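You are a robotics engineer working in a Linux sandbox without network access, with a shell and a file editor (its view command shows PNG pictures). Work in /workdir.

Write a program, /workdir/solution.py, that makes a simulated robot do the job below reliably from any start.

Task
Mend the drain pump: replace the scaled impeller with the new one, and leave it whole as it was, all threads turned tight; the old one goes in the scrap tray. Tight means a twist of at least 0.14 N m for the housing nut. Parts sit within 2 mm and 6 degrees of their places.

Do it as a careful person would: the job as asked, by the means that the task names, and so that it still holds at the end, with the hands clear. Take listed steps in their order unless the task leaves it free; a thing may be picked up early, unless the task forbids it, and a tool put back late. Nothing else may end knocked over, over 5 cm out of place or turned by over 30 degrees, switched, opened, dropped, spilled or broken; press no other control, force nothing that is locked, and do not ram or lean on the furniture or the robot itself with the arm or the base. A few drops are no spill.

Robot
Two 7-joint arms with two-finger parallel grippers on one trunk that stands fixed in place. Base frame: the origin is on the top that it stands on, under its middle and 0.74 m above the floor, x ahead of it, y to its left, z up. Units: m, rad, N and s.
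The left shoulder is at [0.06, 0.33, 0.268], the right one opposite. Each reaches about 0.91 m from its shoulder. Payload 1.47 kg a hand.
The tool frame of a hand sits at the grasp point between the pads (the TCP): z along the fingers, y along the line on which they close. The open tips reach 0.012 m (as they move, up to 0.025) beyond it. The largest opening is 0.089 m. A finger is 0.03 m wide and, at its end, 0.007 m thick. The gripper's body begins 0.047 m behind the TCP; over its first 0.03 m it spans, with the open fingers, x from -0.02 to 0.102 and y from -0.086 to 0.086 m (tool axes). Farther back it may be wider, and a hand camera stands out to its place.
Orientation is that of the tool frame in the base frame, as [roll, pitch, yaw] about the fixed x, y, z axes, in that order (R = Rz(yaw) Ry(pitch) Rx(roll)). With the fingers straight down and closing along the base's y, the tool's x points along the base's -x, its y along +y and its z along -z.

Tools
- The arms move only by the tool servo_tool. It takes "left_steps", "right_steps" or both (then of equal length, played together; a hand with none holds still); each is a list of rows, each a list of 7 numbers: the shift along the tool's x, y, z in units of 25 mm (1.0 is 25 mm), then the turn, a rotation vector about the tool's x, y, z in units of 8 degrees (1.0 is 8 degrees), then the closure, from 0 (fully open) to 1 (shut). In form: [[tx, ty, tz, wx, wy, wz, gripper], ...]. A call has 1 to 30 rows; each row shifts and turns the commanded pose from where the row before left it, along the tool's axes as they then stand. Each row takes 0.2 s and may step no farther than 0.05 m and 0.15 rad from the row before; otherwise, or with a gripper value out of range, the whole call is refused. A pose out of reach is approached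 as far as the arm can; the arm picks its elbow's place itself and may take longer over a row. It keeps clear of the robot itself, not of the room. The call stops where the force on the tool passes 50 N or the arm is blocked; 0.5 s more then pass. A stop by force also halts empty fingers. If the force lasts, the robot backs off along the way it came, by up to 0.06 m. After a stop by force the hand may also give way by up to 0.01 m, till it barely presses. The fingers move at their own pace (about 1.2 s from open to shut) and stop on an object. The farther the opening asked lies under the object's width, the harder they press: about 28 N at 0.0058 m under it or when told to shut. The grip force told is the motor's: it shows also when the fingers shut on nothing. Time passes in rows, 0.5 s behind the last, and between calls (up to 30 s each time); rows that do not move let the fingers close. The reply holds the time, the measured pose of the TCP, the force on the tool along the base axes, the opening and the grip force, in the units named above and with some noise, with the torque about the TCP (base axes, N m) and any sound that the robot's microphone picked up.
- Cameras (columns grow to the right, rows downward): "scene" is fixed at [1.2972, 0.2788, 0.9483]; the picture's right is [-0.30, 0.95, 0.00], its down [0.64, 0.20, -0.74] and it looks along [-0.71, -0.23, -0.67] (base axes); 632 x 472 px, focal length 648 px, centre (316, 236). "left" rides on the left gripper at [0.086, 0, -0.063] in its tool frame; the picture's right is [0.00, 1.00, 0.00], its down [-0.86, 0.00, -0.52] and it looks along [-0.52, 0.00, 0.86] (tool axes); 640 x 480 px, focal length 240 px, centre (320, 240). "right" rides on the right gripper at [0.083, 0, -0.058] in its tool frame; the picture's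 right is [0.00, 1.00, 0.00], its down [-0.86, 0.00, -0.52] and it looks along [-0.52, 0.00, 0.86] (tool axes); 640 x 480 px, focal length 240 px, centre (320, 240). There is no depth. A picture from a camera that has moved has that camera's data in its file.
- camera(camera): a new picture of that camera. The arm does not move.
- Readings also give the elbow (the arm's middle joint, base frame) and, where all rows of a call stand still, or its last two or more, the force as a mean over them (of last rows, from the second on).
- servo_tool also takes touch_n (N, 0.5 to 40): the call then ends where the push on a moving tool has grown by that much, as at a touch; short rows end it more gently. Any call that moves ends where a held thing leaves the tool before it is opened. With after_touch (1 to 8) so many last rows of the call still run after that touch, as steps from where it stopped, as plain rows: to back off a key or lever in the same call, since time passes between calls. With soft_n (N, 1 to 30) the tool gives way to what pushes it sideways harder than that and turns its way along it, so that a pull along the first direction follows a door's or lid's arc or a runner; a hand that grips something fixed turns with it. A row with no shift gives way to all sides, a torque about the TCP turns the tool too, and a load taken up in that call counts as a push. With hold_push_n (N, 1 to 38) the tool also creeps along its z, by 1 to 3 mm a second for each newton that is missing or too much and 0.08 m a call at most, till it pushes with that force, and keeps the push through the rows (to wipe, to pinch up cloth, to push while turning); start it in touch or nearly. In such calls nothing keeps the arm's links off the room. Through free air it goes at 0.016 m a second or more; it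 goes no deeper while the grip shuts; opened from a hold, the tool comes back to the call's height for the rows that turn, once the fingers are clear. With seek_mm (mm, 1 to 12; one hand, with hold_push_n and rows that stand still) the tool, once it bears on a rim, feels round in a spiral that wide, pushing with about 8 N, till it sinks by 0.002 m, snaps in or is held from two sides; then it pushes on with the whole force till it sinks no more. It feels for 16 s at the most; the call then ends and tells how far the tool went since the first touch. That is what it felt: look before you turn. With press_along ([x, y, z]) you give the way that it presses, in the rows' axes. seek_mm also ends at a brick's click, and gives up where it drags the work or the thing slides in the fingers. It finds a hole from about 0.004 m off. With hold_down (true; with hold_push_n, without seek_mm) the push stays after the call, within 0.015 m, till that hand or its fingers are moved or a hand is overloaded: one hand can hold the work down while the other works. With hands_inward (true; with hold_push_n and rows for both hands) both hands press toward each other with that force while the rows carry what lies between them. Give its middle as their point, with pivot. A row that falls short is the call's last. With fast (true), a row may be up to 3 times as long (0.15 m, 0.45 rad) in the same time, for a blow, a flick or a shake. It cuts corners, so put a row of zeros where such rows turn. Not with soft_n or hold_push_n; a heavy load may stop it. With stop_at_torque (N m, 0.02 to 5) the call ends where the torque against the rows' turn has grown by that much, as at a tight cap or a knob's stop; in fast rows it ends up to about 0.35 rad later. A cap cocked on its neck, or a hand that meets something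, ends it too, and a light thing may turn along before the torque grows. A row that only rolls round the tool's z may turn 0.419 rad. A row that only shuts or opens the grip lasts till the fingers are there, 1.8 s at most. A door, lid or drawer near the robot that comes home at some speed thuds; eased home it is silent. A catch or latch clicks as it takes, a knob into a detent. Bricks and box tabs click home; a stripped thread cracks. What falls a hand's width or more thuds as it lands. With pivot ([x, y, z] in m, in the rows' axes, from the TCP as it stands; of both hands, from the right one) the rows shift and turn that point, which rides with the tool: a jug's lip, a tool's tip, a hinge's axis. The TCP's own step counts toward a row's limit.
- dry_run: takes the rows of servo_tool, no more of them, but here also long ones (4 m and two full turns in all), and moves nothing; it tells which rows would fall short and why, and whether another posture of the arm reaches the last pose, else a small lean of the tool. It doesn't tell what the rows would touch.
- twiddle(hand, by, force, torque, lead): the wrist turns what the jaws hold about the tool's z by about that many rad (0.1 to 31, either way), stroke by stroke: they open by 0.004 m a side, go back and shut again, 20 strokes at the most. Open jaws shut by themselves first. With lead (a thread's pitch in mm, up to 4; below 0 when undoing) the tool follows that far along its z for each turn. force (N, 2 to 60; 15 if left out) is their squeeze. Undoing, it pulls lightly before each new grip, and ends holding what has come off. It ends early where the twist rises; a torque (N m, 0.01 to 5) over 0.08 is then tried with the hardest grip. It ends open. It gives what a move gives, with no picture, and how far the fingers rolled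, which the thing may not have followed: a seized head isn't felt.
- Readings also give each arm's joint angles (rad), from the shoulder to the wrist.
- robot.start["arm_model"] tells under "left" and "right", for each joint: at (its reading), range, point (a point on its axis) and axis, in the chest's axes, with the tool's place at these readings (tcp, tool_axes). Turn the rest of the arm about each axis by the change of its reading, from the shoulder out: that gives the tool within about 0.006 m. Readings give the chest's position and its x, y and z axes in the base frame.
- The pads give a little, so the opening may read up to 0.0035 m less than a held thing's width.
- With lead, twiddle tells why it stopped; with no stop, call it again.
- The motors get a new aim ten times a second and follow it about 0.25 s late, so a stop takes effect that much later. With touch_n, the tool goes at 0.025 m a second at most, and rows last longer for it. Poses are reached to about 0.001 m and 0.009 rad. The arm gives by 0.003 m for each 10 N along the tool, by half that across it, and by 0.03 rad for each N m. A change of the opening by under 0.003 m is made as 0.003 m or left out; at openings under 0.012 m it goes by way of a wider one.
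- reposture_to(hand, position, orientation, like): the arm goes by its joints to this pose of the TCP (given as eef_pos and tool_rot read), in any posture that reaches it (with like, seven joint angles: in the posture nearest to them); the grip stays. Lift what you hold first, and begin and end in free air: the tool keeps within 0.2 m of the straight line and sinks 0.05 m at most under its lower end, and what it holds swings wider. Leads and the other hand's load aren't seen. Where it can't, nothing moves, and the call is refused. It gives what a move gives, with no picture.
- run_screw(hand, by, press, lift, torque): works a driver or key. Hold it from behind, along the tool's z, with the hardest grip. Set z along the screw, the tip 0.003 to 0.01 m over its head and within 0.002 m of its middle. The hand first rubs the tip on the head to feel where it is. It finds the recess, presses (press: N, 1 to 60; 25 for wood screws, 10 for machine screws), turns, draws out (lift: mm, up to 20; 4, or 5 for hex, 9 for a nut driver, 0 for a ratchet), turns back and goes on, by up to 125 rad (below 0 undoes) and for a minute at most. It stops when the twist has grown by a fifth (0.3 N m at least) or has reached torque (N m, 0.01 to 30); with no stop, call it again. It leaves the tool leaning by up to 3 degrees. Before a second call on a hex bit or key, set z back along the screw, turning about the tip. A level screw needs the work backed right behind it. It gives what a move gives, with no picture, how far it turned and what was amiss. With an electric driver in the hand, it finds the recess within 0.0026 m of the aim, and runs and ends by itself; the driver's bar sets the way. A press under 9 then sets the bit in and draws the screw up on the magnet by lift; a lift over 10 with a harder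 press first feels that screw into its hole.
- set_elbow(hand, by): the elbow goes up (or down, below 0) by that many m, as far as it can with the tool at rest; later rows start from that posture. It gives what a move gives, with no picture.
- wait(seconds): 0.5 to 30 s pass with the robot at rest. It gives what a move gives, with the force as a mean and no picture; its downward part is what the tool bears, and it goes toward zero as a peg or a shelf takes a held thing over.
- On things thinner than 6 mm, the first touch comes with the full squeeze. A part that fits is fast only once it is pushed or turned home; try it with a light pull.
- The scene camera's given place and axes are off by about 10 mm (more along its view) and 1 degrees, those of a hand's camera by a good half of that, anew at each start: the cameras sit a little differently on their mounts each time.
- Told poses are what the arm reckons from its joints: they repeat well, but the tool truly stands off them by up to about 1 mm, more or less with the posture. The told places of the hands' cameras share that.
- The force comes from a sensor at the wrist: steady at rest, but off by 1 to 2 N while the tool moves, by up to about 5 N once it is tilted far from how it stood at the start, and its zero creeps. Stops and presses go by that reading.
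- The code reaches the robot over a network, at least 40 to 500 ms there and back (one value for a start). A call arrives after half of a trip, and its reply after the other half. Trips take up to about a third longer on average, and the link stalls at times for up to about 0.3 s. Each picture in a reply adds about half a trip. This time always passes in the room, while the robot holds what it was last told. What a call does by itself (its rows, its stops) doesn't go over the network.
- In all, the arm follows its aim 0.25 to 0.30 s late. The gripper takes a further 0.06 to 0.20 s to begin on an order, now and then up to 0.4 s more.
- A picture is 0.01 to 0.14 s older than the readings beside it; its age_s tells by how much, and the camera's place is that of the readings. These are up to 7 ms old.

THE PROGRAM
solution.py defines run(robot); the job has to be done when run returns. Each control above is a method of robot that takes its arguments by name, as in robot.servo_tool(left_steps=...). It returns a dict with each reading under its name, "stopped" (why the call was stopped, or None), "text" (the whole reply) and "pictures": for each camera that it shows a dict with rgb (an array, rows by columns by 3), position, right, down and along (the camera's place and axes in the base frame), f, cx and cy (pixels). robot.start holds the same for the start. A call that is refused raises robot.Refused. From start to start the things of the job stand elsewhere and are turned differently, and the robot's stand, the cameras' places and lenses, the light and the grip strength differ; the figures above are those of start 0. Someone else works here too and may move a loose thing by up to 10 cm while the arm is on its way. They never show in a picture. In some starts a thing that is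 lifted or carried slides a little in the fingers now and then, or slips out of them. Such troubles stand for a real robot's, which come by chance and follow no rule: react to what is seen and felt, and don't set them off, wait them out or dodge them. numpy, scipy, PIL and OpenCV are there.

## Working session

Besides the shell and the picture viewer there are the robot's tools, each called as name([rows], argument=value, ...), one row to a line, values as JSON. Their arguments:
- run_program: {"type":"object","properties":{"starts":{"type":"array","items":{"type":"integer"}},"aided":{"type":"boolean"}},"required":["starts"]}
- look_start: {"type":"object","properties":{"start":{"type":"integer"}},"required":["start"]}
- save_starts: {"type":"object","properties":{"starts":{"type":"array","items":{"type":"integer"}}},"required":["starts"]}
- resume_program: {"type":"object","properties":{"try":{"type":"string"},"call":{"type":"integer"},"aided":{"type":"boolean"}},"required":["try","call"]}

Start 0 reads:
time_s: 0.0
left_eef_pos: [0.4092, 0.292, 0.3677]
left_tool_rot: [3.141, 0.0, 3.142]
left_contact_force: [-0.1, -0.1, 0.1]
left_torque: [0.02, -0.01, 0.0]
left_gripper_width: 0.0888
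left_finger_force: 0.0
left_joint angles: [1.527, -0.878, -0.838, 1.995, -0.623, 1.778, -2.379]
left_elbow: [0.0899, 0.5339, 0.482]
right_eef_pos: [0.4345, -0.3298, 0.3576]
right_tool_rot: [3.14, 0.002, 3.14]
right_contact_force: [0.0, 0.0, 0.0]
right_torque: [-0.01, 0.0, 0.0]
right_gripper_width: 0.0888
right_finger_force: 0.0
right_joint angles: [1.314, -0.714, -0.885, 1.983, -0.534, 1.646, -2.618]
right_elbow: [0.0569, -0.5019, 0.511]
chest position: [-0.0003, -0.0, 0.268]
chest axes: [[1.0, 0.0, 0.0], [0.0, 1.0, 0.0], [0.0, 0.0, 1.0]]
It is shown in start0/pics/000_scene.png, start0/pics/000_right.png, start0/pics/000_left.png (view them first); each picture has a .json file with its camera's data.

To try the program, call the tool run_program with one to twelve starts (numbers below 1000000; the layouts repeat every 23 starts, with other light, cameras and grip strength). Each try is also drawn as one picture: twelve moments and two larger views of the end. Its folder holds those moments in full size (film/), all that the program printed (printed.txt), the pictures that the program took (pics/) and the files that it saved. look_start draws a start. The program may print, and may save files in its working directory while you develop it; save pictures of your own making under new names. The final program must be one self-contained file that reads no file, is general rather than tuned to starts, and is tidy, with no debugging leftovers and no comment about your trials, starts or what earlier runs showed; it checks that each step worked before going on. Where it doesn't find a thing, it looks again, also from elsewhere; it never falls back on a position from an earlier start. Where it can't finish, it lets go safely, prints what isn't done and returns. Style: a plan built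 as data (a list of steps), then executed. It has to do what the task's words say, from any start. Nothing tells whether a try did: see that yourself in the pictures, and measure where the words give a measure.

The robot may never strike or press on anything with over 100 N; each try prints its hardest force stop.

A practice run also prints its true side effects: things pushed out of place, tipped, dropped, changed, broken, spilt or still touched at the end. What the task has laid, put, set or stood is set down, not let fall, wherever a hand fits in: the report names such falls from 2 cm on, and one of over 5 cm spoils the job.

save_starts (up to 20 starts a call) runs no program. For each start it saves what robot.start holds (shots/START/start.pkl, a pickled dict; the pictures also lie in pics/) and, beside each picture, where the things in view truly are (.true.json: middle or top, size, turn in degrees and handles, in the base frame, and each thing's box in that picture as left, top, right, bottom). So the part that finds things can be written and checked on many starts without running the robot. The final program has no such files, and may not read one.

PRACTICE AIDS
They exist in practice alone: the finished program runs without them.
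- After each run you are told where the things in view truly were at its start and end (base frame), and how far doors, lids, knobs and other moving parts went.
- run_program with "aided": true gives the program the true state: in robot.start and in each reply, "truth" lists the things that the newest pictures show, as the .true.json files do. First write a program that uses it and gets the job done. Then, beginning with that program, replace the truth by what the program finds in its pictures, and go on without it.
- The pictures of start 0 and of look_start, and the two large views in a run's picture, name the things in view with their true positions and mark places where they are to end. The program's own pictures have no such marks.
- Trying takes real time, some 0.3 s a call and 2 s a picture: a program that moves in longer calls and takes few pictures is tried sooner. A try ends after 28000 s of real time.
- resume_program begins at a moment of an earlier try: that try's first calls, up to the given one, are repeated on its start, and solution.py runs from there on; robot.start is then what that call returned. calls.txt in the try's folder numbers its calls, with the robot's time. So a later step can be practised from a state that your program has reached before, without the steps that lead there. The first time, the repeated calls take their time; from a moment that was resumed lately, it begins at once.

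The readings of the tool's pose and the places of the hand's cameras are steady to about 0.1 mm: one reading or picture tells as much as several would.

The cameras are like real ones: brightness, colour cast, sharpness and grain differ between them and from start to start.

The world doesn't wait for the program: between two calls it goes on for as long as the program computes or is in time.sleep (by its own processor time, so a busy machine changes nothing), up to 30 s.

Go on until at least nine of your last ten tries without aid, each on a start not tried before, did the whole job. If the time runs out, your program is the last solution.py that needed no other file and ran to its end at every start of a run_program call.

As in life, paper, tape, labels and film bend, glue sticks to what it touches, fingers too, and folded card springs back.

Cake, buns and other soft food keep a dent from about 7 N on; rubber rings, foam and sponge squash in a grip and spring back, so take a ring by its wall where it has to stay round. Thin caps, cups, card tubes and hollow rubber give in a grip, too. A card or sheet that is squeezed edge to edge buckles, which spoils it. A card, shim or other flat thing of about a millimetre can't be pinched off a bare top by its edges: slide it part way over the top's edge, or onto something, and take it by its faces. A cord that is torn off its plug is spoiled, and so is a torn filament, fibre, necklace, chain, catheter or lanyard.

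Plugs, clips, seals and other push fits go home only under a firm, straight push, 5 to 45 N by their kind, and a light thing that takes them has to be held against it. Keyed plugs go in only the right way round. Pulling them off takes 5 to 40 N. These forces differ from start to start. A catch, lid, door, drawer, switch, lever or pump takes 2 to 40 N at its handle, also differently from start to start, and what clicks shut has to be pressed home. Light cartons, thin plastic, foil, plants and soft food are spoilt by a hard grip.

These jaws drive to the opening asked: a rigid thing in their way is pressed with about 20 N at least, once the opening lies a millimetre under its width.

```bash
cd /workdir; ls -laR . | head -50; cat start0/pics/*.json; nproc; free -g; python3 -c "import cv2, scipy, numpy; print(cv2.__version__, scipy.__version__, numpy.__version__)"
```

```text
.:
total 16
drwxr-xr-x  4 agent agent 4096 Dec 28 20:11 .
drwxr-xr-x 22 root  root  4096 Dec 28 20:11 ..
drwxr-xr-x  2 agent agent 4096 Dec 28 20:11 pics
drwxr-xr-x  3 agent agent 4096 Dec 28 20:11 start0

./pics:
total 8
drwxr-xr-x 2 agent agent 4096 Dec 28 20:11 .
drwxr-xr-x 4 agent agent 4096 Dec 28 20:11 ..

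./start0:
total 12
drwxr-xr-x 3 agent agent 4096 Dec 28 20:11 .
drwxr-xr-x 4 agent agent 4096 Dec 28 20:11 ..
drwxr-xr-x 2 agent agent 4096 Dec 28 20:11 pics

./start0/pics:
total 1356
drwxr-xr-x 2 agent agent   4096 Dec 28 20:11 .
drwxr-xr-x 3 agent agent   4096 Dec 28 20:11 ..
-rw-r--r-- 1 agent agent    197 Jan  1  1970 000_left.json
-rw-r--r-- 1 agent agent 459652 Jan  1  1970 000_left.png
-rw-r--r-- 1 agent agent    196 Jan  1  1970 000_right.json
-rw-r--r-- 1 agent agent 405715 Jan  1  1970 000_right.png
-rw-r--r-- 1 agent agent    195 Jan  1  1970 000_scene.json
-rw-r--r-- 1 agent agent 493470 Jan  1  1970 000_scene.png
{"position": [0.3232, 0.2927, 0.4309], "right": [0.0006, 1.0, -0.0007], "down": [0.8566, -0.0002, 0.5159], "along": [0.5159, -0.0009, -0.8566], "f": 240.3, "cx": 320.0, "cy": 240.0, "age_s": 0.027}{"position": [0.3505, -0.3303, 0.4147], "right": [0.0019, 1.0, 0.0003], "down": [0.8555, -0.0018, 0.5179], "along": [0.5179, -0.0007, -0.8555], "f": 240.3, "cx": 320.0, "cy": 240.0, "age_s": 0.04}{"position": [1.2972, 0.2788, 0.9483], "right": [-0.3034, 0.9529, 0.0], "down": [0.6356, 0.2024, -0.745], "along": [-0.7099, -0.226, -0.667], "f": 648.4, "cx": 316.0, "cy": 236.0, "age_s": 0.051}2
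               total        used        free      shared  buff/cache   available
Mem:               3           0           3           0           0           3
Swap:              0           0           0
4.12.0 1.16.1 2.3.5
```

View /workdir/start0/pics/000_scene.png

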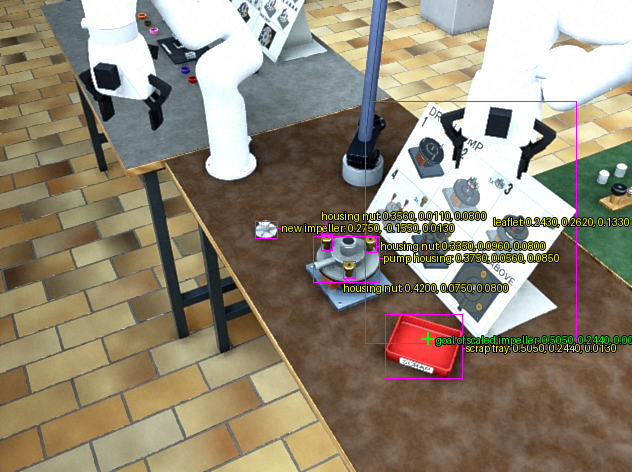

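View /workdir/start0/pics/000_right.png

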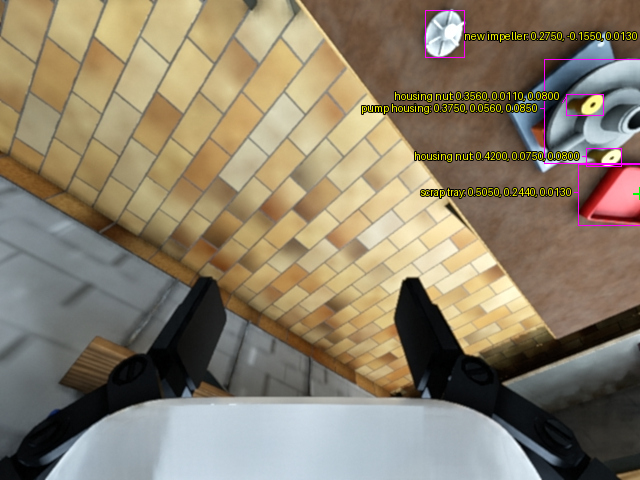

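View /workdir/start0/pics/000_left.png

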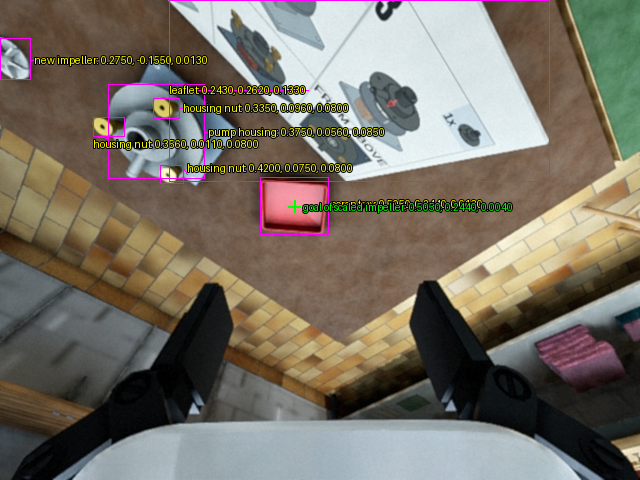

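save_starts(starts=[0,1,2,3,4,5,6,7,8,9,10,11])

```text
shots/0: start.pkl, pics/000_scene.true.json, pics/000_right.true.json, pics/000_left.true.json
shots/1: start.pkl, pics/000_scene.true.json, pics/000_right.true.json, pics/000_left.true.json
shots/2: start.pkl, pics/000_scene.true.json, pics/000_right.true.json, pics/000_left.true.json
shots/3: start.pkl, pics/000_scene.true.json, pics/000_right.true.json, pics/000_left.true.json
shots/4: start.pkl, pics/000_scene.true.json, pics/000_right.true.json, pics/000_left.true.json
shots/5: start.pkl, pics/000_scene.true.json, pics/000_right.true.json, pics/000_left.true.json
shots/6: start.pkl, pics/000_scene.true.json, pics/000_right.true.json, pics/000_left.true.json
shots/7: start.pkl, pics/000_scene.true.json, pics/000_right.true.json, pics/000_left.true.json
shots/8: start.pkl, pics/000_scene.true.json, pics/000_right.true.json, pics/000_left.true.json
shots/9: start.pkl, pics/000_scene.true.json, pics/000_right.true.json, pics/000_left.true.json
shots/10: start.pkl, pics/000_scene.true.json, pics/000_right.true.json, pics/000_left.true.json
shots/11: start.pkl, pics/000_scene.true.json, pics/000_right.true.json, pics/000_left.true.json
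```

save_starts(starts=[12,13,14,15,16,17,18,19,20,21,22])

```text
shots/12: start.pkl, pics/000_scene.true.json, pics/000_right.true.json, pics/000_left.true.json
shots/13: start.pkl, pics/000_scene.true.json, pics/000_right.true.json, pics/000_left.true.json
shots/14: start.pkl, pics/000_scene.true.json, pics/000_right.true.json, pics/000_left.true.json
shots/15: start.pkl, pics/000_scene.true.json, pics/000_right.true.json, pics/000_left.true.json
shots/16: start.pkl, pics/000_scene.true.json, pics/000_right.true.json, pics/000_left.true.json
shots/17: start.pkl, pics/000_scene.true.json, pics/000_right.true.json, pics/000_left.true.json
shots/18: start.pkl, pics/000_scene.true.json, pics/000_right.true.json, pics/000_left.true.json
shots/19: start.pkl, pics/000_scene.true.json, pics/000_right.true.json, pics/000_left.true.json
shots/20: start.pkl, pics/000_scene.true.json, pics/000_right.true.json, pics/000_left.true.json
shots/21: start.pkl, pics/000_scene.true.json, pics/000_right.true.json, pics/000_left.true.json
shots/22: start.pkl, pics/000_scene.true.json, pics/000_right.true.json, pics/000_left.true.json
```

```bash
cd /workdir; ls -R shots/0; cat shots/0/pics/000_scene.true.json; python3 -c "
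import pickle
d=pickle.load(open('shots/0/start.pkl','rb'))
for k,v in d.items():
    if k!='pictures': print(k,repr(v))
for k,v in d['pictures'].items(): print(k,{a:(b if a!='rgb' else b.shape) for a,b in v.items()})
"
```

```text
shots/0:
pics
start.pkl

shots/0/pics:
000_left.json
000_left.png
000_left.true.json
000_right.json
000_right.png
000_right.true.json
000_scene.json
000_scene.png
000_scene.true.json
{"time_s": 0.0, "things": [{"name": "new impeller", "centre": [0.275, -0.155, 0.013], "size": [0.048, 0.048, 0.026], "yaw": -63.0, "tilt": 0, "foot_top_z": [0.0, 0.026], "box": [255, 221, 277, 238]}, {"name": "pump housing", "centre": [0.375, 0.056, 0.085], "size": [0.126, 0.138, 0.05], "yaw": 45.0, "tilt": 0, "foot_top_z": [0.06, 0.11], "box": [313, 236, 379, 282]}, {"name": "housing nut", "centre": [0.335, 0.096, 0.08], "size": [0.022, 0.022, 0.029], "yaw": 45.0, "tilt": 0, "foot_top_z": [0.065, 0.094], "box": [365, 236, 376, 252]}, {"name": "housing nut", "centre": [0.356, 0.011, 0.08], "size": [0.022, 0.022, 0.029], "yaw": 45.0, "tilt": 0, "foot_top_z": [0.065, 0.094], "box": [321, 234, 332, 250]}, {"name": "housing nut", "centre": [0.42, 0.075, 0.08], "size": [0.022, 0.022, 0.029], "yaw": 45.0, "tilt": 0, "foot_top_z": [0.065, 0.094], "box": [343, 261, 355, 278]}, {"name": "scrap tray", "top": [0.505, 0.244, 0.004], "size": [0.11, 0.09], "yaw": 84.0}, {"name": "leaflet", "centre": [0.243, 0.262, 0.133], "size": [0.42, 0.193, 0.265], "yaw": 45.0, "tilt": 0, "foot_top_z": [0.0, 0.265], "box": [365, 101, 576, 343]}, {"name": "scrap tray", "centre": [0.505, 0.244, 0.013], "size": [0.12, 0.1, 0.025], "yaw": 84.0, "tilt": 0, "foot_top_z": [0.0, 0.025], "box": [385, 314, 462, 378]}]}stopped None
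text 'time_s: 0.0\nleft_eef_pos: [0.4092, 0.292, 0.3677]\nleft_tool_rot: [3.141, 0.0, 3.142]\nleft_contact_force: [-0.1, -0.1, 0.1]\nleft_torque: [0.02, -0.01, 0.0]\nleft_gripper_width: 0.0888\nleft_finger_force: 0.0\nleft_joint angles: [1.527, -0.878, -0.838, 1.995, -0.623, 1.778, -2.379]\nleft_elbow: [0.0899, 0.5339, 0.482]\nright_eef_pos: [0.4345, -0.3298, 0.3576]\nright_tool_rot: [3.14, 0.002, 3.14]\nright_contact_force: [0.0, 0.0, 0.0]\nright_torque: [-0.01, 0.0, 0.0]\nright_gripper_width: 0.0888\nright_finger_force: 0.0\nright_joint angles: [1.314, -0.714, -0.885, 1.983, -0.534, 1.646, -2.618]\nright_elbow: [0.0569, -0.5019, 0.511]\nchest position: [-0.0003, -0.0, 0.268]\nchest axes: [[1.0, 0.0, 0.0], [0.0, 1.0, 0.0], [0.0, 0.0, 1.0]]'
time_s 0.0
left_eef_pos [0.4092, 0.292, 0.3677]
left_tool_rot [3.141, 0.0, 3.142]
left_contact_force [-0.1, -0.1, 0.1]
left_torque [0.02, -0.01, 0.0]
left_gripper_width 0.0888
left_finger_force 0.0
left_joint angles [1.527, -0.878, -0.838, 1.995, -0.623, 1.778, -2.379]
left_elbow [0.0899, 0.5339, 0.482]
right_eef_pos [0.4345, -0.3298, 0.3576]
right_tool_rot [3.14, 0.002, 3.14]
right_contact_force [0.0, 0.0, 0.0]
right_torque [-0.01, 0.0, 0.0]
right_gripper_width 0.0888
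right_finger_force 0.0
right_joint angles [1.314, -0.714, -0.885, 1.983, -0.534, 1.646, -2.618]
right_elbow [0.0569, -0.5019, 0.511]
chest position [-0.0003, -0.0, 0.268]
chest axes [[1.0, 0.0, 0.0], [0.0, 1.0, 0.0], [0.0, 0.0, 1.0]]
arm_model {'left': {'at': [1.52699, -0.87703, -0.83793, 1.99491, -0.62361, 1.77814, -2.37888], 'range': [[-3.05433, 3.05433], [-2.02458, 2.05949], [-3.05433, 3.05433], [-0.05236, 3.15905], [-3.05433, 3.05433], [-1.65806, 3.10669], [-3.05433, 3.05433]], 'point': [[0.06, 0.33, 0.0], [0.06, 0.33, 0.0], [0.0501, 0.5551, 0.1874], [0.0901, 0.5343, 0.2144], [0.3544, 0.3445, 0.3464], [0.3544, 0.3445, 0.3464], [0.4093, 0.292, 0.2494]], 'axis': [[0.0, 0.0, -1.0], [0.999, 0.0437, 0.0], [0.0336, -0.7681, -0.6394], [0.6476, 0.5041, -0.5715], [-0.7077, 0.676, -0.2056], [0.6907, 0.7231, 0.0001], [0.0002, -0.0002, 1.0]], 'slides': [False, False, False, False, False, False, False], 'tcp': [0.4093, 0.292, 0.0996], 'tool_axes': [[-1.0, -0.0002, 0.0002], [-0.0002, 1.0, 0.0002], [-0.0002, 0.0002, -1.0]]}, 'right': {'at': [1.31353, -0.71384, -0.88541, 1.98304, -0.53355, 1.64532, -2.61869], 'range': [[-3.05433, 3.05433], [-2.02458, 2.05949], [-3.05433, 3.05433], [-0.05236, 3.15905], [-3.05433, 3.05433], [-1.65806, 3.10669], [-3.05433, 3.05433]], 'point': [[0.06, -0.33, 0.0], [0.06, -0.33, 0.0], [0.0112, -0.5155, 0.2215], [0.0569, -0.5016, 0.2432], [0.3681, -0.368, 0.3361], [0.3681, -0.368, 0.3361], [0.4342, -0.33, 0.2393]], 'axis': [[0.0, 0.0, 1.0], [-0.9671, 0.2544, 0.0], [-0.1666, -0.6332, 0.7558], [-0.4633, 0.7269, 0.5069], [0.8642, 0.4972, 0.0769], [-0.4987, 0.8668, -0.0001], [0.0022, 0.0011, -1.0]], 'slides': [False, False, False, False, False, False, False], 'tcp': [0.4345, -0.3298, 0.0895], 'tool_axes': [[-1.0, 0.0009, -0.0021], [0.0009, 1.0, 0.0011], [0.0022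, 0.0011, -1.0]]}}
scene {'position': array([1.2972, 0.2788, 0.9483]), 'right': array([-0.3034,  0.9529,  0.    ]), 'down': array([ 0.6356,  0.2024, -0.745 ]), 'along': array([-0.7099, -0.226 , -0.667 ]), 'f': 648.4, 'cx': 316.0, 'cy': 236.0, 'age_s': 0.051, 'rgb': (472, 632, 3)}
right {'position': array([ 0.3505, -0.3303,  0.4147]), 'right': array([1.9e-03, 1.0e+00, 3.0e-04]), 'down': array([ 0.8555, -0.0018,  0.5179]), 'along': array([ 5.179e-01, -7.000e-04, -8.555e-01]), 'f': 240.3, 'cx': 320.0, 'cy': 240.0, 'age_s': 0.04, 'rgb': (480, 640, 3)}
left {'position': array([0.3232, 0.2927, 0.4309]), 'right': array([ 6.e-04,  1.e+00, -7.e-04]), 'down': array([ 8.566e-01, -2.000e-04,  5.159e-01]), 'along': array([ 0.5159, -0.0009, -0.8566]), 'f': 240.3, 'cx': 320.0, 'cy': 240.0, 'age_s': 0.027, 'rgb': (480, 640, 3)}
```

```bash
cd /workdir; mkdir -p scratch; cat > scratch/mont.py <<'E'
import pickle,cv2,numpy as np,json
ims=[]
for s in range(23):
    d=pickle.load(open(f'shots/{s}/start.pkl','rb'))
    im=d['pictures']['scene']['rgb'][:,:,::-1].copy()
    im=cv2.resize(im,(632,472))
    cv2.putText(im,str(s),(10,40),0,1.2,(0,255,255),3)
    ims.append(im)
    th={}
    for c in('scene','left','right'):
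        for t in json.load(open(f'shots/{s}/pics/000_{c}.true.json'))['things']:
            if 'centre' in t: th[(t['name'],tuple(t['centre']))]=t
    print(s,'L',d['left_eef_pos'],'R',d['right_eef_pos'],'chest',d['chest position'],'cam',d['pictures']['scene']['position'],d['pictures']['scene']['f'],d['pictures']['scene']['rgb'].shape,d['pictures']['left']['f'])
    for k,t in sorted(th.items()): print('    ',t['name'],t['centre'],t['size'],t['yaw'])
ims.append(ims[0]*0)
for k in range(4):
    cv2.imwrite(f'scratch/m{k}.png',np.vstack([np.hstack(ims[k*6+r*3:k*6+r*3+3]) for r in range(2)]))
E
python3 scratch/mont.py
```

```text
0 L [0.4092, 0.292, 0.3677] R [0.4345, -0.3298, 0.3576] chest [-0.0003, -0.0, 0.268] cam [1.2972 0.2788 0.9483] 648.4 (472, 632, 3) 240.3
     housing nut [0.335, 0.096, 0.08] [0.022, 0.022, 0.029] 45.0
     housing nut [0.356, 0.011, 0.08] [0.022, 0.022, 0.029] 45.0
     housing nut [0.42, 0.075, 0.08] [0.022, 0.022, 0.029] 45.0
     leaflet [0.243, 0.262, 0.133] [0.42, 0.193, 0.265] 45.0
     new impeller [0.275, -0.155, 0.013] [0.048, 0.048, 0.026] -63.0
     pump housing [0.375, 0.056, 0.085] [0.126, 0.138, 0.05] 45.0
     scrap tray [0.505, 0.244, 0.013] [0.12, 0.1, 0.025] 84.0
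1 L [0.3227, 0.4188, 0.3721] R [0.3158, 0.054, 0.3859] chest [-0.0001, 0.0, 0.2681] cam [0.5018 0.1892 1.0195] 605.9 (472, 632, 3) 240.3
     housing nut [0.119, 0.205, 0.08] [0.022, 0.022, 0.029] 90.0
     housing nut [0.194, 0.16, 0.08] [0.022, 0.022, 0.029] 90.0
     housing nut [0.194, 0.25, 0.08] [0.022, 0.022, 0.029] 90.0
     new impeller [0.167, -0.082, 0.013] [0.048, 0.048, 0.026] -46.0
     pump housing [0.176, 0.205, 0.085] [0.126, 0.138, 0.05] 90.0
     scaled impeller [0.17, 0.205, 0.073] [0.048, 0.048, 0.026] 90.0
     scrap tray [0.141, 0.539, 0.013] [0.12, 0.1, 0.025] 128.0
2 L [0.3748, 0.2708, 0.3529] R [0.5492, -0.3297, 0.357] chest [0.0002, 0.0002, 0.2678] cam [1.1189 0.1882 0.6079] 593.5 (472, 632, 3) 240.3
     housing nut [0.335, 0.096, 0.08] [0.022, 0.022, 0.029] 45.0
     housing nut [0.356, 0.011, 0.08] [0.022, 0.022, 0.029] 45.0
     housing nut [0.42, 0.075, 0.08] [0.022, 0.022, 0.029] 45.0
     leaflet [0.226, 0.243, 0.133] [0.42, 0.193, 0.265] 47.0
     new impeller [0.251, -0.063, 0.013] [0.048, 0.048, 0.026] -160.0
     pump housing [0.375, 0.056, 0.085] [0.126, 0.138, 0.05] 45.0
     scrap tray [0.513, 0.172, 0.013] [0.12, 0.1, 0.025] -57.0
3 L [0.3959, 0.5233, 0.3393] R [0.3901, 0.0359, 0.3536] chest [0.0, -0.0001, 0.268] cam [ 0.6005 -0.6142  0.984 ] 648.4 (472, 632, 3) 240.3
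     housing nut [0.019, 0.155, 0.08] [0.022, 0.022, 0.029] 90.0
     housing nut [0.094, 0.11, 0.08] [0.022, 0.022, 0.029] 90.0
     housing nut [0.094, 0.2, 0.08] [0.022, 0.022, 0.029] 90.0
     new impeller [0.083, -0.114, 0.013] [0.048, 0.048, 0.026] -89.0
     pump housing [0.076, 0.155, 0.085] [0.126, 0.138, 0.05] 90.0
4 L [0.3915, -0.0103, 0.3942] R [0.3583, -0.4025, 0.3383] chest [0.0001, -0.0, 0.2679] cam [0.429  0.4474 0.7206] 525.5 (472, 632, 3) 240.3
     housing nut [0.019, -0.145, 0.08] [0.022, 0.022, 0.029] 90.0
     housing nut [0.094, -0.19, 0.08] [0.022, 0.022, 0.029] 90.0
     housing nut [0.094, -0.1, 0.08] [0.022, 0.022, 0.029] 90.0
     new impeller [0.125, -0.571, 0.013] [0.048, 0.048, 0.026] -20.0
     pump housing [0.076, -0.145, 0.085] [0.126, 0.138, 0.05] 90.0
5 L [0.3489, 0.4809, 0.3947] R [0.3157, 0.0524, 0.395] chest [-0.0001, 0.0001, 0.268] cam [0.4999 0.3036 1.0217] 535.6 (472, 632, 3) 240.3
     housing nut [0.019, 0.155, 0.08] [0.022, 0.022, 0.029] 90.0
     housing nut [0.094, 0.11, 0.08] [0.022, 0.022, 0.029] 90.0
     housing nut [0.094, 0.2, 0.08] [0.022, 0.022, 0.029] 90.0
     pump housing [0.076, 0.155, 0.085] [0.126, 0.138, 0.05] 90.0
     scaled impeller [0.07, 0.155, 0.073] [0.048, 0.048, 0.026] 90.0
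     scrap tray [0.148, 0.494, 0.013] [0.12, 0.1, 0.025] 117.0
6 L [0.3512, 0.5362, 0.3336] R [0.3902, 0.0311, 0.294] chest [-0.0001, -0.0003, 0.268] cam [-0.0938 -0.0062  0.7719] 261.1 (472, 632, 3) 240.3
     housing nut [0.119, 0.155, 0.08] [0.022, 0.022, 0.029] 90.0
     housing nut [0.194, 0.11, 0.08] [0.022, 0.022, 0.029] 90.0
     housing nut [0.194, 0.2, 0.08] [0.022, 0.022, 0.029] 90.0
     new impeller [0.211, -0.172, 0.013] [0.048, 0.048, 0.026] -145.0
     pump housing [0.176, 0.155, 0.085] [0.126, 0.138, 0.05] 90.0
7 L [0.428, 0.304, 0.3494] R [0.4335, -0.3293, 0.3485] chest [0.0001, 0.0, 0.268] cam [1.0212 0.3413 0.7859] 499.5 (472, 632, 3) 240.3
     housing nut [0.335, 0.096, 0.08] [0.022, 0.022, 0.029] 45.0
     housing nut [0.356, 0.011, 0.08] [0.022, 0.022, 0.029] 45.0
     housing nut [0.42, 0.075, 0.08] [0.022, 0.022, 0.029] 45.0
     leaflet [0.257, 0.26, 0.133] [0.42, 0.193, 0.265] 56.0
     new impeller [0.131, -0.035, 0.013] [0.048, 0.048, 0.026] 166.0
     pump housing [0.375, 0.056, 0.085] [0.126, 0.138, 0.05] 45.0
     scrap tray [0.616, 0.235, 0.013] [0.12, 0.1, 0.025] 80.0
8 L [0.3761, 0.5191, 0.3188] R [0.4614, 0.0298, 0.3531] chest [0.0, -0.0001, 0.268] cam [-0.3865 -0.4052  1.1839] 648.4 (472, 632, 3) 240.3
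     housing nut [0.106, 0.1, 0.08] [0.022, 0.022, 0.029] -90.0
     housing nut [0.106, 0.19, 0.08] [0.022, 0.022, 0.029] -90.0
     housing nut [0.181, 0.145, 0.08] [0.022, 0.022, 0.029] -90.0
     leaflet [0.489, 0.16, 0.133] [0.42, 0.193, 0.265] -84.0
     new impeller [0.013, 0.495, 0.013] [0.048, 0.048, 0.026] -70.0
     pump housing [0.124, 0.145, 0.085] [0.126, 0.138, 0.05] -90.0
9 L [0.3482, 0.5379, 0.329] R [0.3189, 0.0245, 0.3717] chest [0.0001, -0.0001, 0.268] cam [ 0.4371 -0.5884  0.7032] 552.0 (472, 632, 3) 240.3
     housing nut [0.069, 0.105, 0.08] [0.022, 0.022, 0.029] 90.0
     housing nut [0.144, 0.06, 0.08] [0.022, 0.022, 0.029] 90.0
     housing nut [0.144, 0.15, 0.08] [0.022, 0.022, 0.029] 90.0
     new impeller [0.171, -0.243, 0.013] [0.048, 0.048, 0.026] 7.0
     pump housing [0.126, 0.105, 0.085] [0.126, 0.138, 0.05] 90.0
     scrap tray [0.185, 0.457, 0.013] [0.12, 0.1, 0.025] 53.0
10 L [0.3864, 0.2551, 0.3524] R [0.4337, -0.3298, 0.3516] chest [-0.0, 0.0001, 0.2679] cam [1.2861 0.107  1.1095] 648.4 (472, 632, 3) 240.3
     housing nut [0.335, 0.096, 0.08] [0.022, 0.022, 0.029] 45.0
     housing nut [0.356, 0.011, 0.08] [0.022, 0.022, 0.029] 45.0
     housing nut [0.42, 0.075, 0.08] [0.022, 0.022, 0.029] 45.0
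     leaflet [0.213, 0.232, 0.133] [0.42, 0.193, 0.265] 45.0
     new impeller [0.081, -0.119, 0.013] [0.048, 0.048, 0.026] 38.0
     pump housing [0.375, 0.056, 0.085] [0.126, 0.138, 0.05] 45.0
     scrap tray [0.529, 0.383, 0.013] [0.12, 0.1, 0.025] 19.0
11 L [0.411, 0.4735, 0.3311] R [0.3883, 0.0528, 0.3438] chest [-0.0, 0.0001, 0.268] cam [0.9989 1.8401 1.2383] 648.4 (472, 632, 3) 240.3
     housing nut [0.119, 0.155, 0.08] [0.022, 0.022, 0.029] 90.0
     housing nut [0.194, 0.11, 0.08] [0.022, 0.022, 0.029] 90.0
     housing nut [0.194, 0.2, 0.08] [0.022, 0.022, 0.029] 90.0
     pump housing [0.176, 0.155, 0.085] [0.126, 0.138, 0.05] 90.0
     scrap tray [0.256, 0.464, 0.013] [0.12, 0.1, 0.025] 74.0
12 L [0.3886, 0.0495, 0.3236] R [0.4, -0.233, 0.2943] chest [-0.0002, 0.0001, 0.268] cam [ 0.3674 -0.1325  0.964 ] 529.7 (472, 632, 3) 240.3
     housing nut [0.119, -0.045, 0.08] [0.022, 0.022, 0.029] 90.0
     housing nut [0.194, -0.09, 0.08] [0.022, 0.022, 0.029] 90.0
     housing nut [0.194, 0.0, 0.08] [0.022, 0.022, 0.029] 90.0
     new impeller [0.162, -0.173, 0.013] [0.048, 0.048, 0.026] 114.0
     pump housing [0.176, -0.045, 0.085] [0.126, 0.138, 0.05] 90.0
     scaled impeller [0.17, -0.045, 0.073] [0.048, 0.048, 0.026] 90.0
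     scrap tray [0.215, 0.189, 0.013] [0.12, 0.1, 0.025] 58.0
13 L [0.4624, -0.0196, 0.3332] R [0.362, -0.5285, 0.3326] chest [0.0001, -0.0, 0.268] cam [0.0166 0.2513 0.857 ] 497.5 (472, 632, 3) 240.3
     housing nut [0.106, -0.2, 0.08] [0.022, 0.022, 0.029] -90.0
     housing nut [0.106, -0.11, 0.08] [0.022, 0.022, 0.029] -90.0
     housing nut [0.181, -0.155, 0.08] [0.022, 0.022, 0.029] -90.0
     leaflet [0.445, -0.285, 0.133] [0.42, 0.193, 0.265] -110.0
     new impeller [0.191, -0.014, 0.013] [0.048, 0.048, 0.026] -115.0
     pump housing [0.124, -0.155, 0.085] [0.126, 0.138, 0.05] -90.0
     scrap tray [0.2, -0.428, 0.013] [0.12, 0.1, 0.025] -85.0
14 L [0.4619, -0.0273, 0.3133] R [0.3716, -0.5472, 0.3464] chest [0.0, 0.0, 0.268] cam [0.703  0.3863 0.6613] 537.6 (472, 632, 3) 240.3
     housing nut [0.069, -0.095, 0.08] [0.022, 0.022, 0.029] 90.0
     housing nut [0.144, -0.14, 0.08] [0.022, 0.022, 0.029] 90.0
     housing nut [0.144, -0.05, 0.08] [0.022, 0.022, 0.029] 90.0
     new impeller [0.223, -0.217, 0.013] [0.048, 0.048, 0.026] 156.0
     pump housing [0.126, -0.095, 0.085] [0.126, 0.138, 0.05] 90.0
     scrap tray [0.232, 0.152, 0.013] [0.12, 0.1, 0.025] 78.0
15 L [0.3895, -0.0427, 0.3252] R [0.3619, -0.4428, 0.3518] chest [0.0, 0.0, 0.268] cam [-0.0367  0.322   0.8767] 449.3 (472, 632, 3) 240.3
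     housing nut [0.106, -0.2, 0.08] [0.022, 0.022, 0.029] -90.0
     housing nut [0.106, -0.11, 0.08] [0.022, 0.022, 0.029] -90.0
     housing nut [0.181, -0.155, 0.08] [0.022, 0.022, 0.029] -90.0
     leaflet [0.465, -0.15, 0.133] [0.42, 0.193, 0.265] -99.0
     new impeller [0.165, 0.138, 0.013] [0.048, 0.048, 0.026] -116.0
     pump housing [0.124, -0.155, 0.085] [0.126, 0.138, 0.05] -90.0
     scrap tray [0.188, -0.489, 0.013] [0.12, 0.1, 0.025] -74.0
16 L [0.456, -0.08, 0.2884] R [0.3461, -0.3777, 0.3535] chest [-0.0, 0.0, 0.268] cam [ 0.3511 -0.1444  1.0423] 397.2 (472, 632, 3) 240.3
     housing nut [0.119, -0.145, 0.08] [0.022, 0.022, 0.029] 90.0
     housing nut [0.194, -0.19, 0.08] [0.022, 0.022, 0.029] 90.0
     housing nut [0.194, -0.1, 0.08] [0.022, 0.022, 0.029] 90.0
     new impeller [0.276, -0.368, 0.013] [0.048, 0.048, 0.026] -143.0
     pump housing [0.176, -0.145, 0.085] [0.126, 0.138, 0.05] 90.0
     scaled impeller [0.17, -0.145, 0.073] [0.048, 0.048, 0.026] 90.0
17 L [0.3186, -0.0303, 0.3945] R [0.3457, -0.4264, 0.3848] chest [0.0001, 0.0, 0.2679] cam [0.405  0.3806 0.8531] 648.4 (472, 632, 3) 240.3
     housing nut [0.069, -0.095, 0.08] [0.022, 0.022, 0.029] 90.0
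     housing nut [0.144, -0.14, 0.08] [0.022, 0.022, 0.029] 90.0
     housing nut [0.144, -0.05, 0.08] [0.022, 0.022, 0.029] 90.0
     new impeller [0.154, -0.229, 0.013] [0.048, 0.048, 0.026] 179.0
     pump housing [0.126, -0.095, 0.085] [0.126, 0.138, 0.05] 90.0
18 L [0.4623, -0.0271, 0.3175] R [0.3467, -0.431, 0.3575] chest [0.0002, -0.0001, 0.2682] cam [ 0.39   -0.0872  1.0432] 552.3 (472, 632, 3) 240.3
     housing nut [0.119, -0.145, 0.08] [0.022, 0.022, 0.029] 90.0
     housing nut [0.194, -0.19, 0.08] [0.022, 0.022, 0.029] 90.0
     housing nut [0.194, -0.1, 0.08] [0.022, 0.022, 0.029] 90.0
     new impeller [0.209, -0.437, 0.013] [0.048, 0.048, 0.026] -170.0
     pump housing [0.176, -0.145, 0.085] [0.126, 0.138, 0.05] 90.0
     scaled impeller [0.17, -0.145, 0.073] [0.048, 0.048, 0.026] 90.0
19 L [0.3194, -0.027, 0.3953] R [0.4028, -0.516, 0.3816] chest [-0.0, 0.0001, 0.2681] cam [0.7854 0.6484 0.9813] 648.4 (472, 632, 3) 240.3
     housing nut [0.119, -0.145, 0.08] [0.022, 0.022, 0.029] 90.0
     housing nut [0.194, -0.19, 0.08] [0.022, 0.022, 0.029] 90.0
     housing nut [0.194, -0.1, 0.08] [0.022, 0.022, 0.029] 90.0
     new impeller [0.274, -0.309, 0.013] [0.048, 0.048, 0.026] 6.0
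     pump housing [0.176, -0.145, 0.085] [0.126, 0.138, 0.05] 90.0
     scaled impeller [0.17, -0.145, 0.073] [0.048, 0.048, 0.026] 90.0
20 L [0.3422, 0.3112, 0.3583] R [0.3894, -0.0443, 0.3008] chest [-0.0, -0.0002, 0.2679] cam [ 0.7256 -0.7778  0.899 ] 648.4 (472, 632, 3) 240.3
     housing nut [0.119, 0.055, 0.08] [0.022, 0.022, 0.029] 90.0
     housing nut [0.194, 0.01, 0.08] [0.022, 0.022, 0.029] 90.0
     housing nut [0.194, 0.1, 0.08] [0.022, 0.022, 0.029] 90.0
     new impeller [0.256, -0.232, 0.013] [0.048, 0.048, 0.026] 3.0
     pump housing [0.176, 0.055, 0.085] [0.126, 0.138, 0.05] 90.0
     scrap tray [0.206, 0.307, 0.013] [0.12, 0.1, 0.025] -58.0
21 L [0.4622, -0.0316, 0.3115] R [0.3251, -0.3783, 0.3792] chest [-0.0001, -0.0, 0.2681] cam [-0.1605  0.3577  0.8261] 552.3 (472, 632, 3) 240.3
     housing nut [0.106, -0.2, 0.08] [0.022, 0.022, 0.029] -90.0
     housing nut [0.106, -0.11, 0.08] [0.022, 0.022, 0.029] -90.0
     housing nut [0.181, -0.155, 0.08] [0.022, 0.022, 0.029] -90.0
     leaflet [0.491, -0.265, 0.133] [0.42, 0.193, 0.265] -86.0
     pump housing [0.124, -0.155, 0.085] [0.126, 0.138, 0.05] -90.0
     scrap tray [0.197, -0.362, 0.013] [0.12, 0.1, 0.025] -104.0
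22 L [0.3986, 0.2345, 0.2979] R [0.5497, -0.3308, 0.2981] chest [-0.0, -0.0, 0.2679] cam [1.2532 0.1978 0.6556] 566.4 (472, 632, 3) 240.3
     housing nut [0.335, 0.096, 0.08] [0.022, 0.022, 0.029] 45.0
     housing nut [0.356, 0.011, 0.08] [0.022, 0.022, 0.029] 45.0
     housing nut [0.42, 0.075, 0.08] [0.022, 0.022, 0.029] 45.0
     leaflet [0.204, 0.223, 0.133] [0.42, 0.193, 0.265] 47.0
     new impeller [0.185, -0.042, 0.013] [0.048, 0.048, 0.026] 107.0
     pump housing [0.375, 0.056, 0.085] [0.126, 0.138, 0.05] 45.0
     scrap tray [0.632, 0.304, 0.013] [0.12, 0.1, 0.025] 35.0
```

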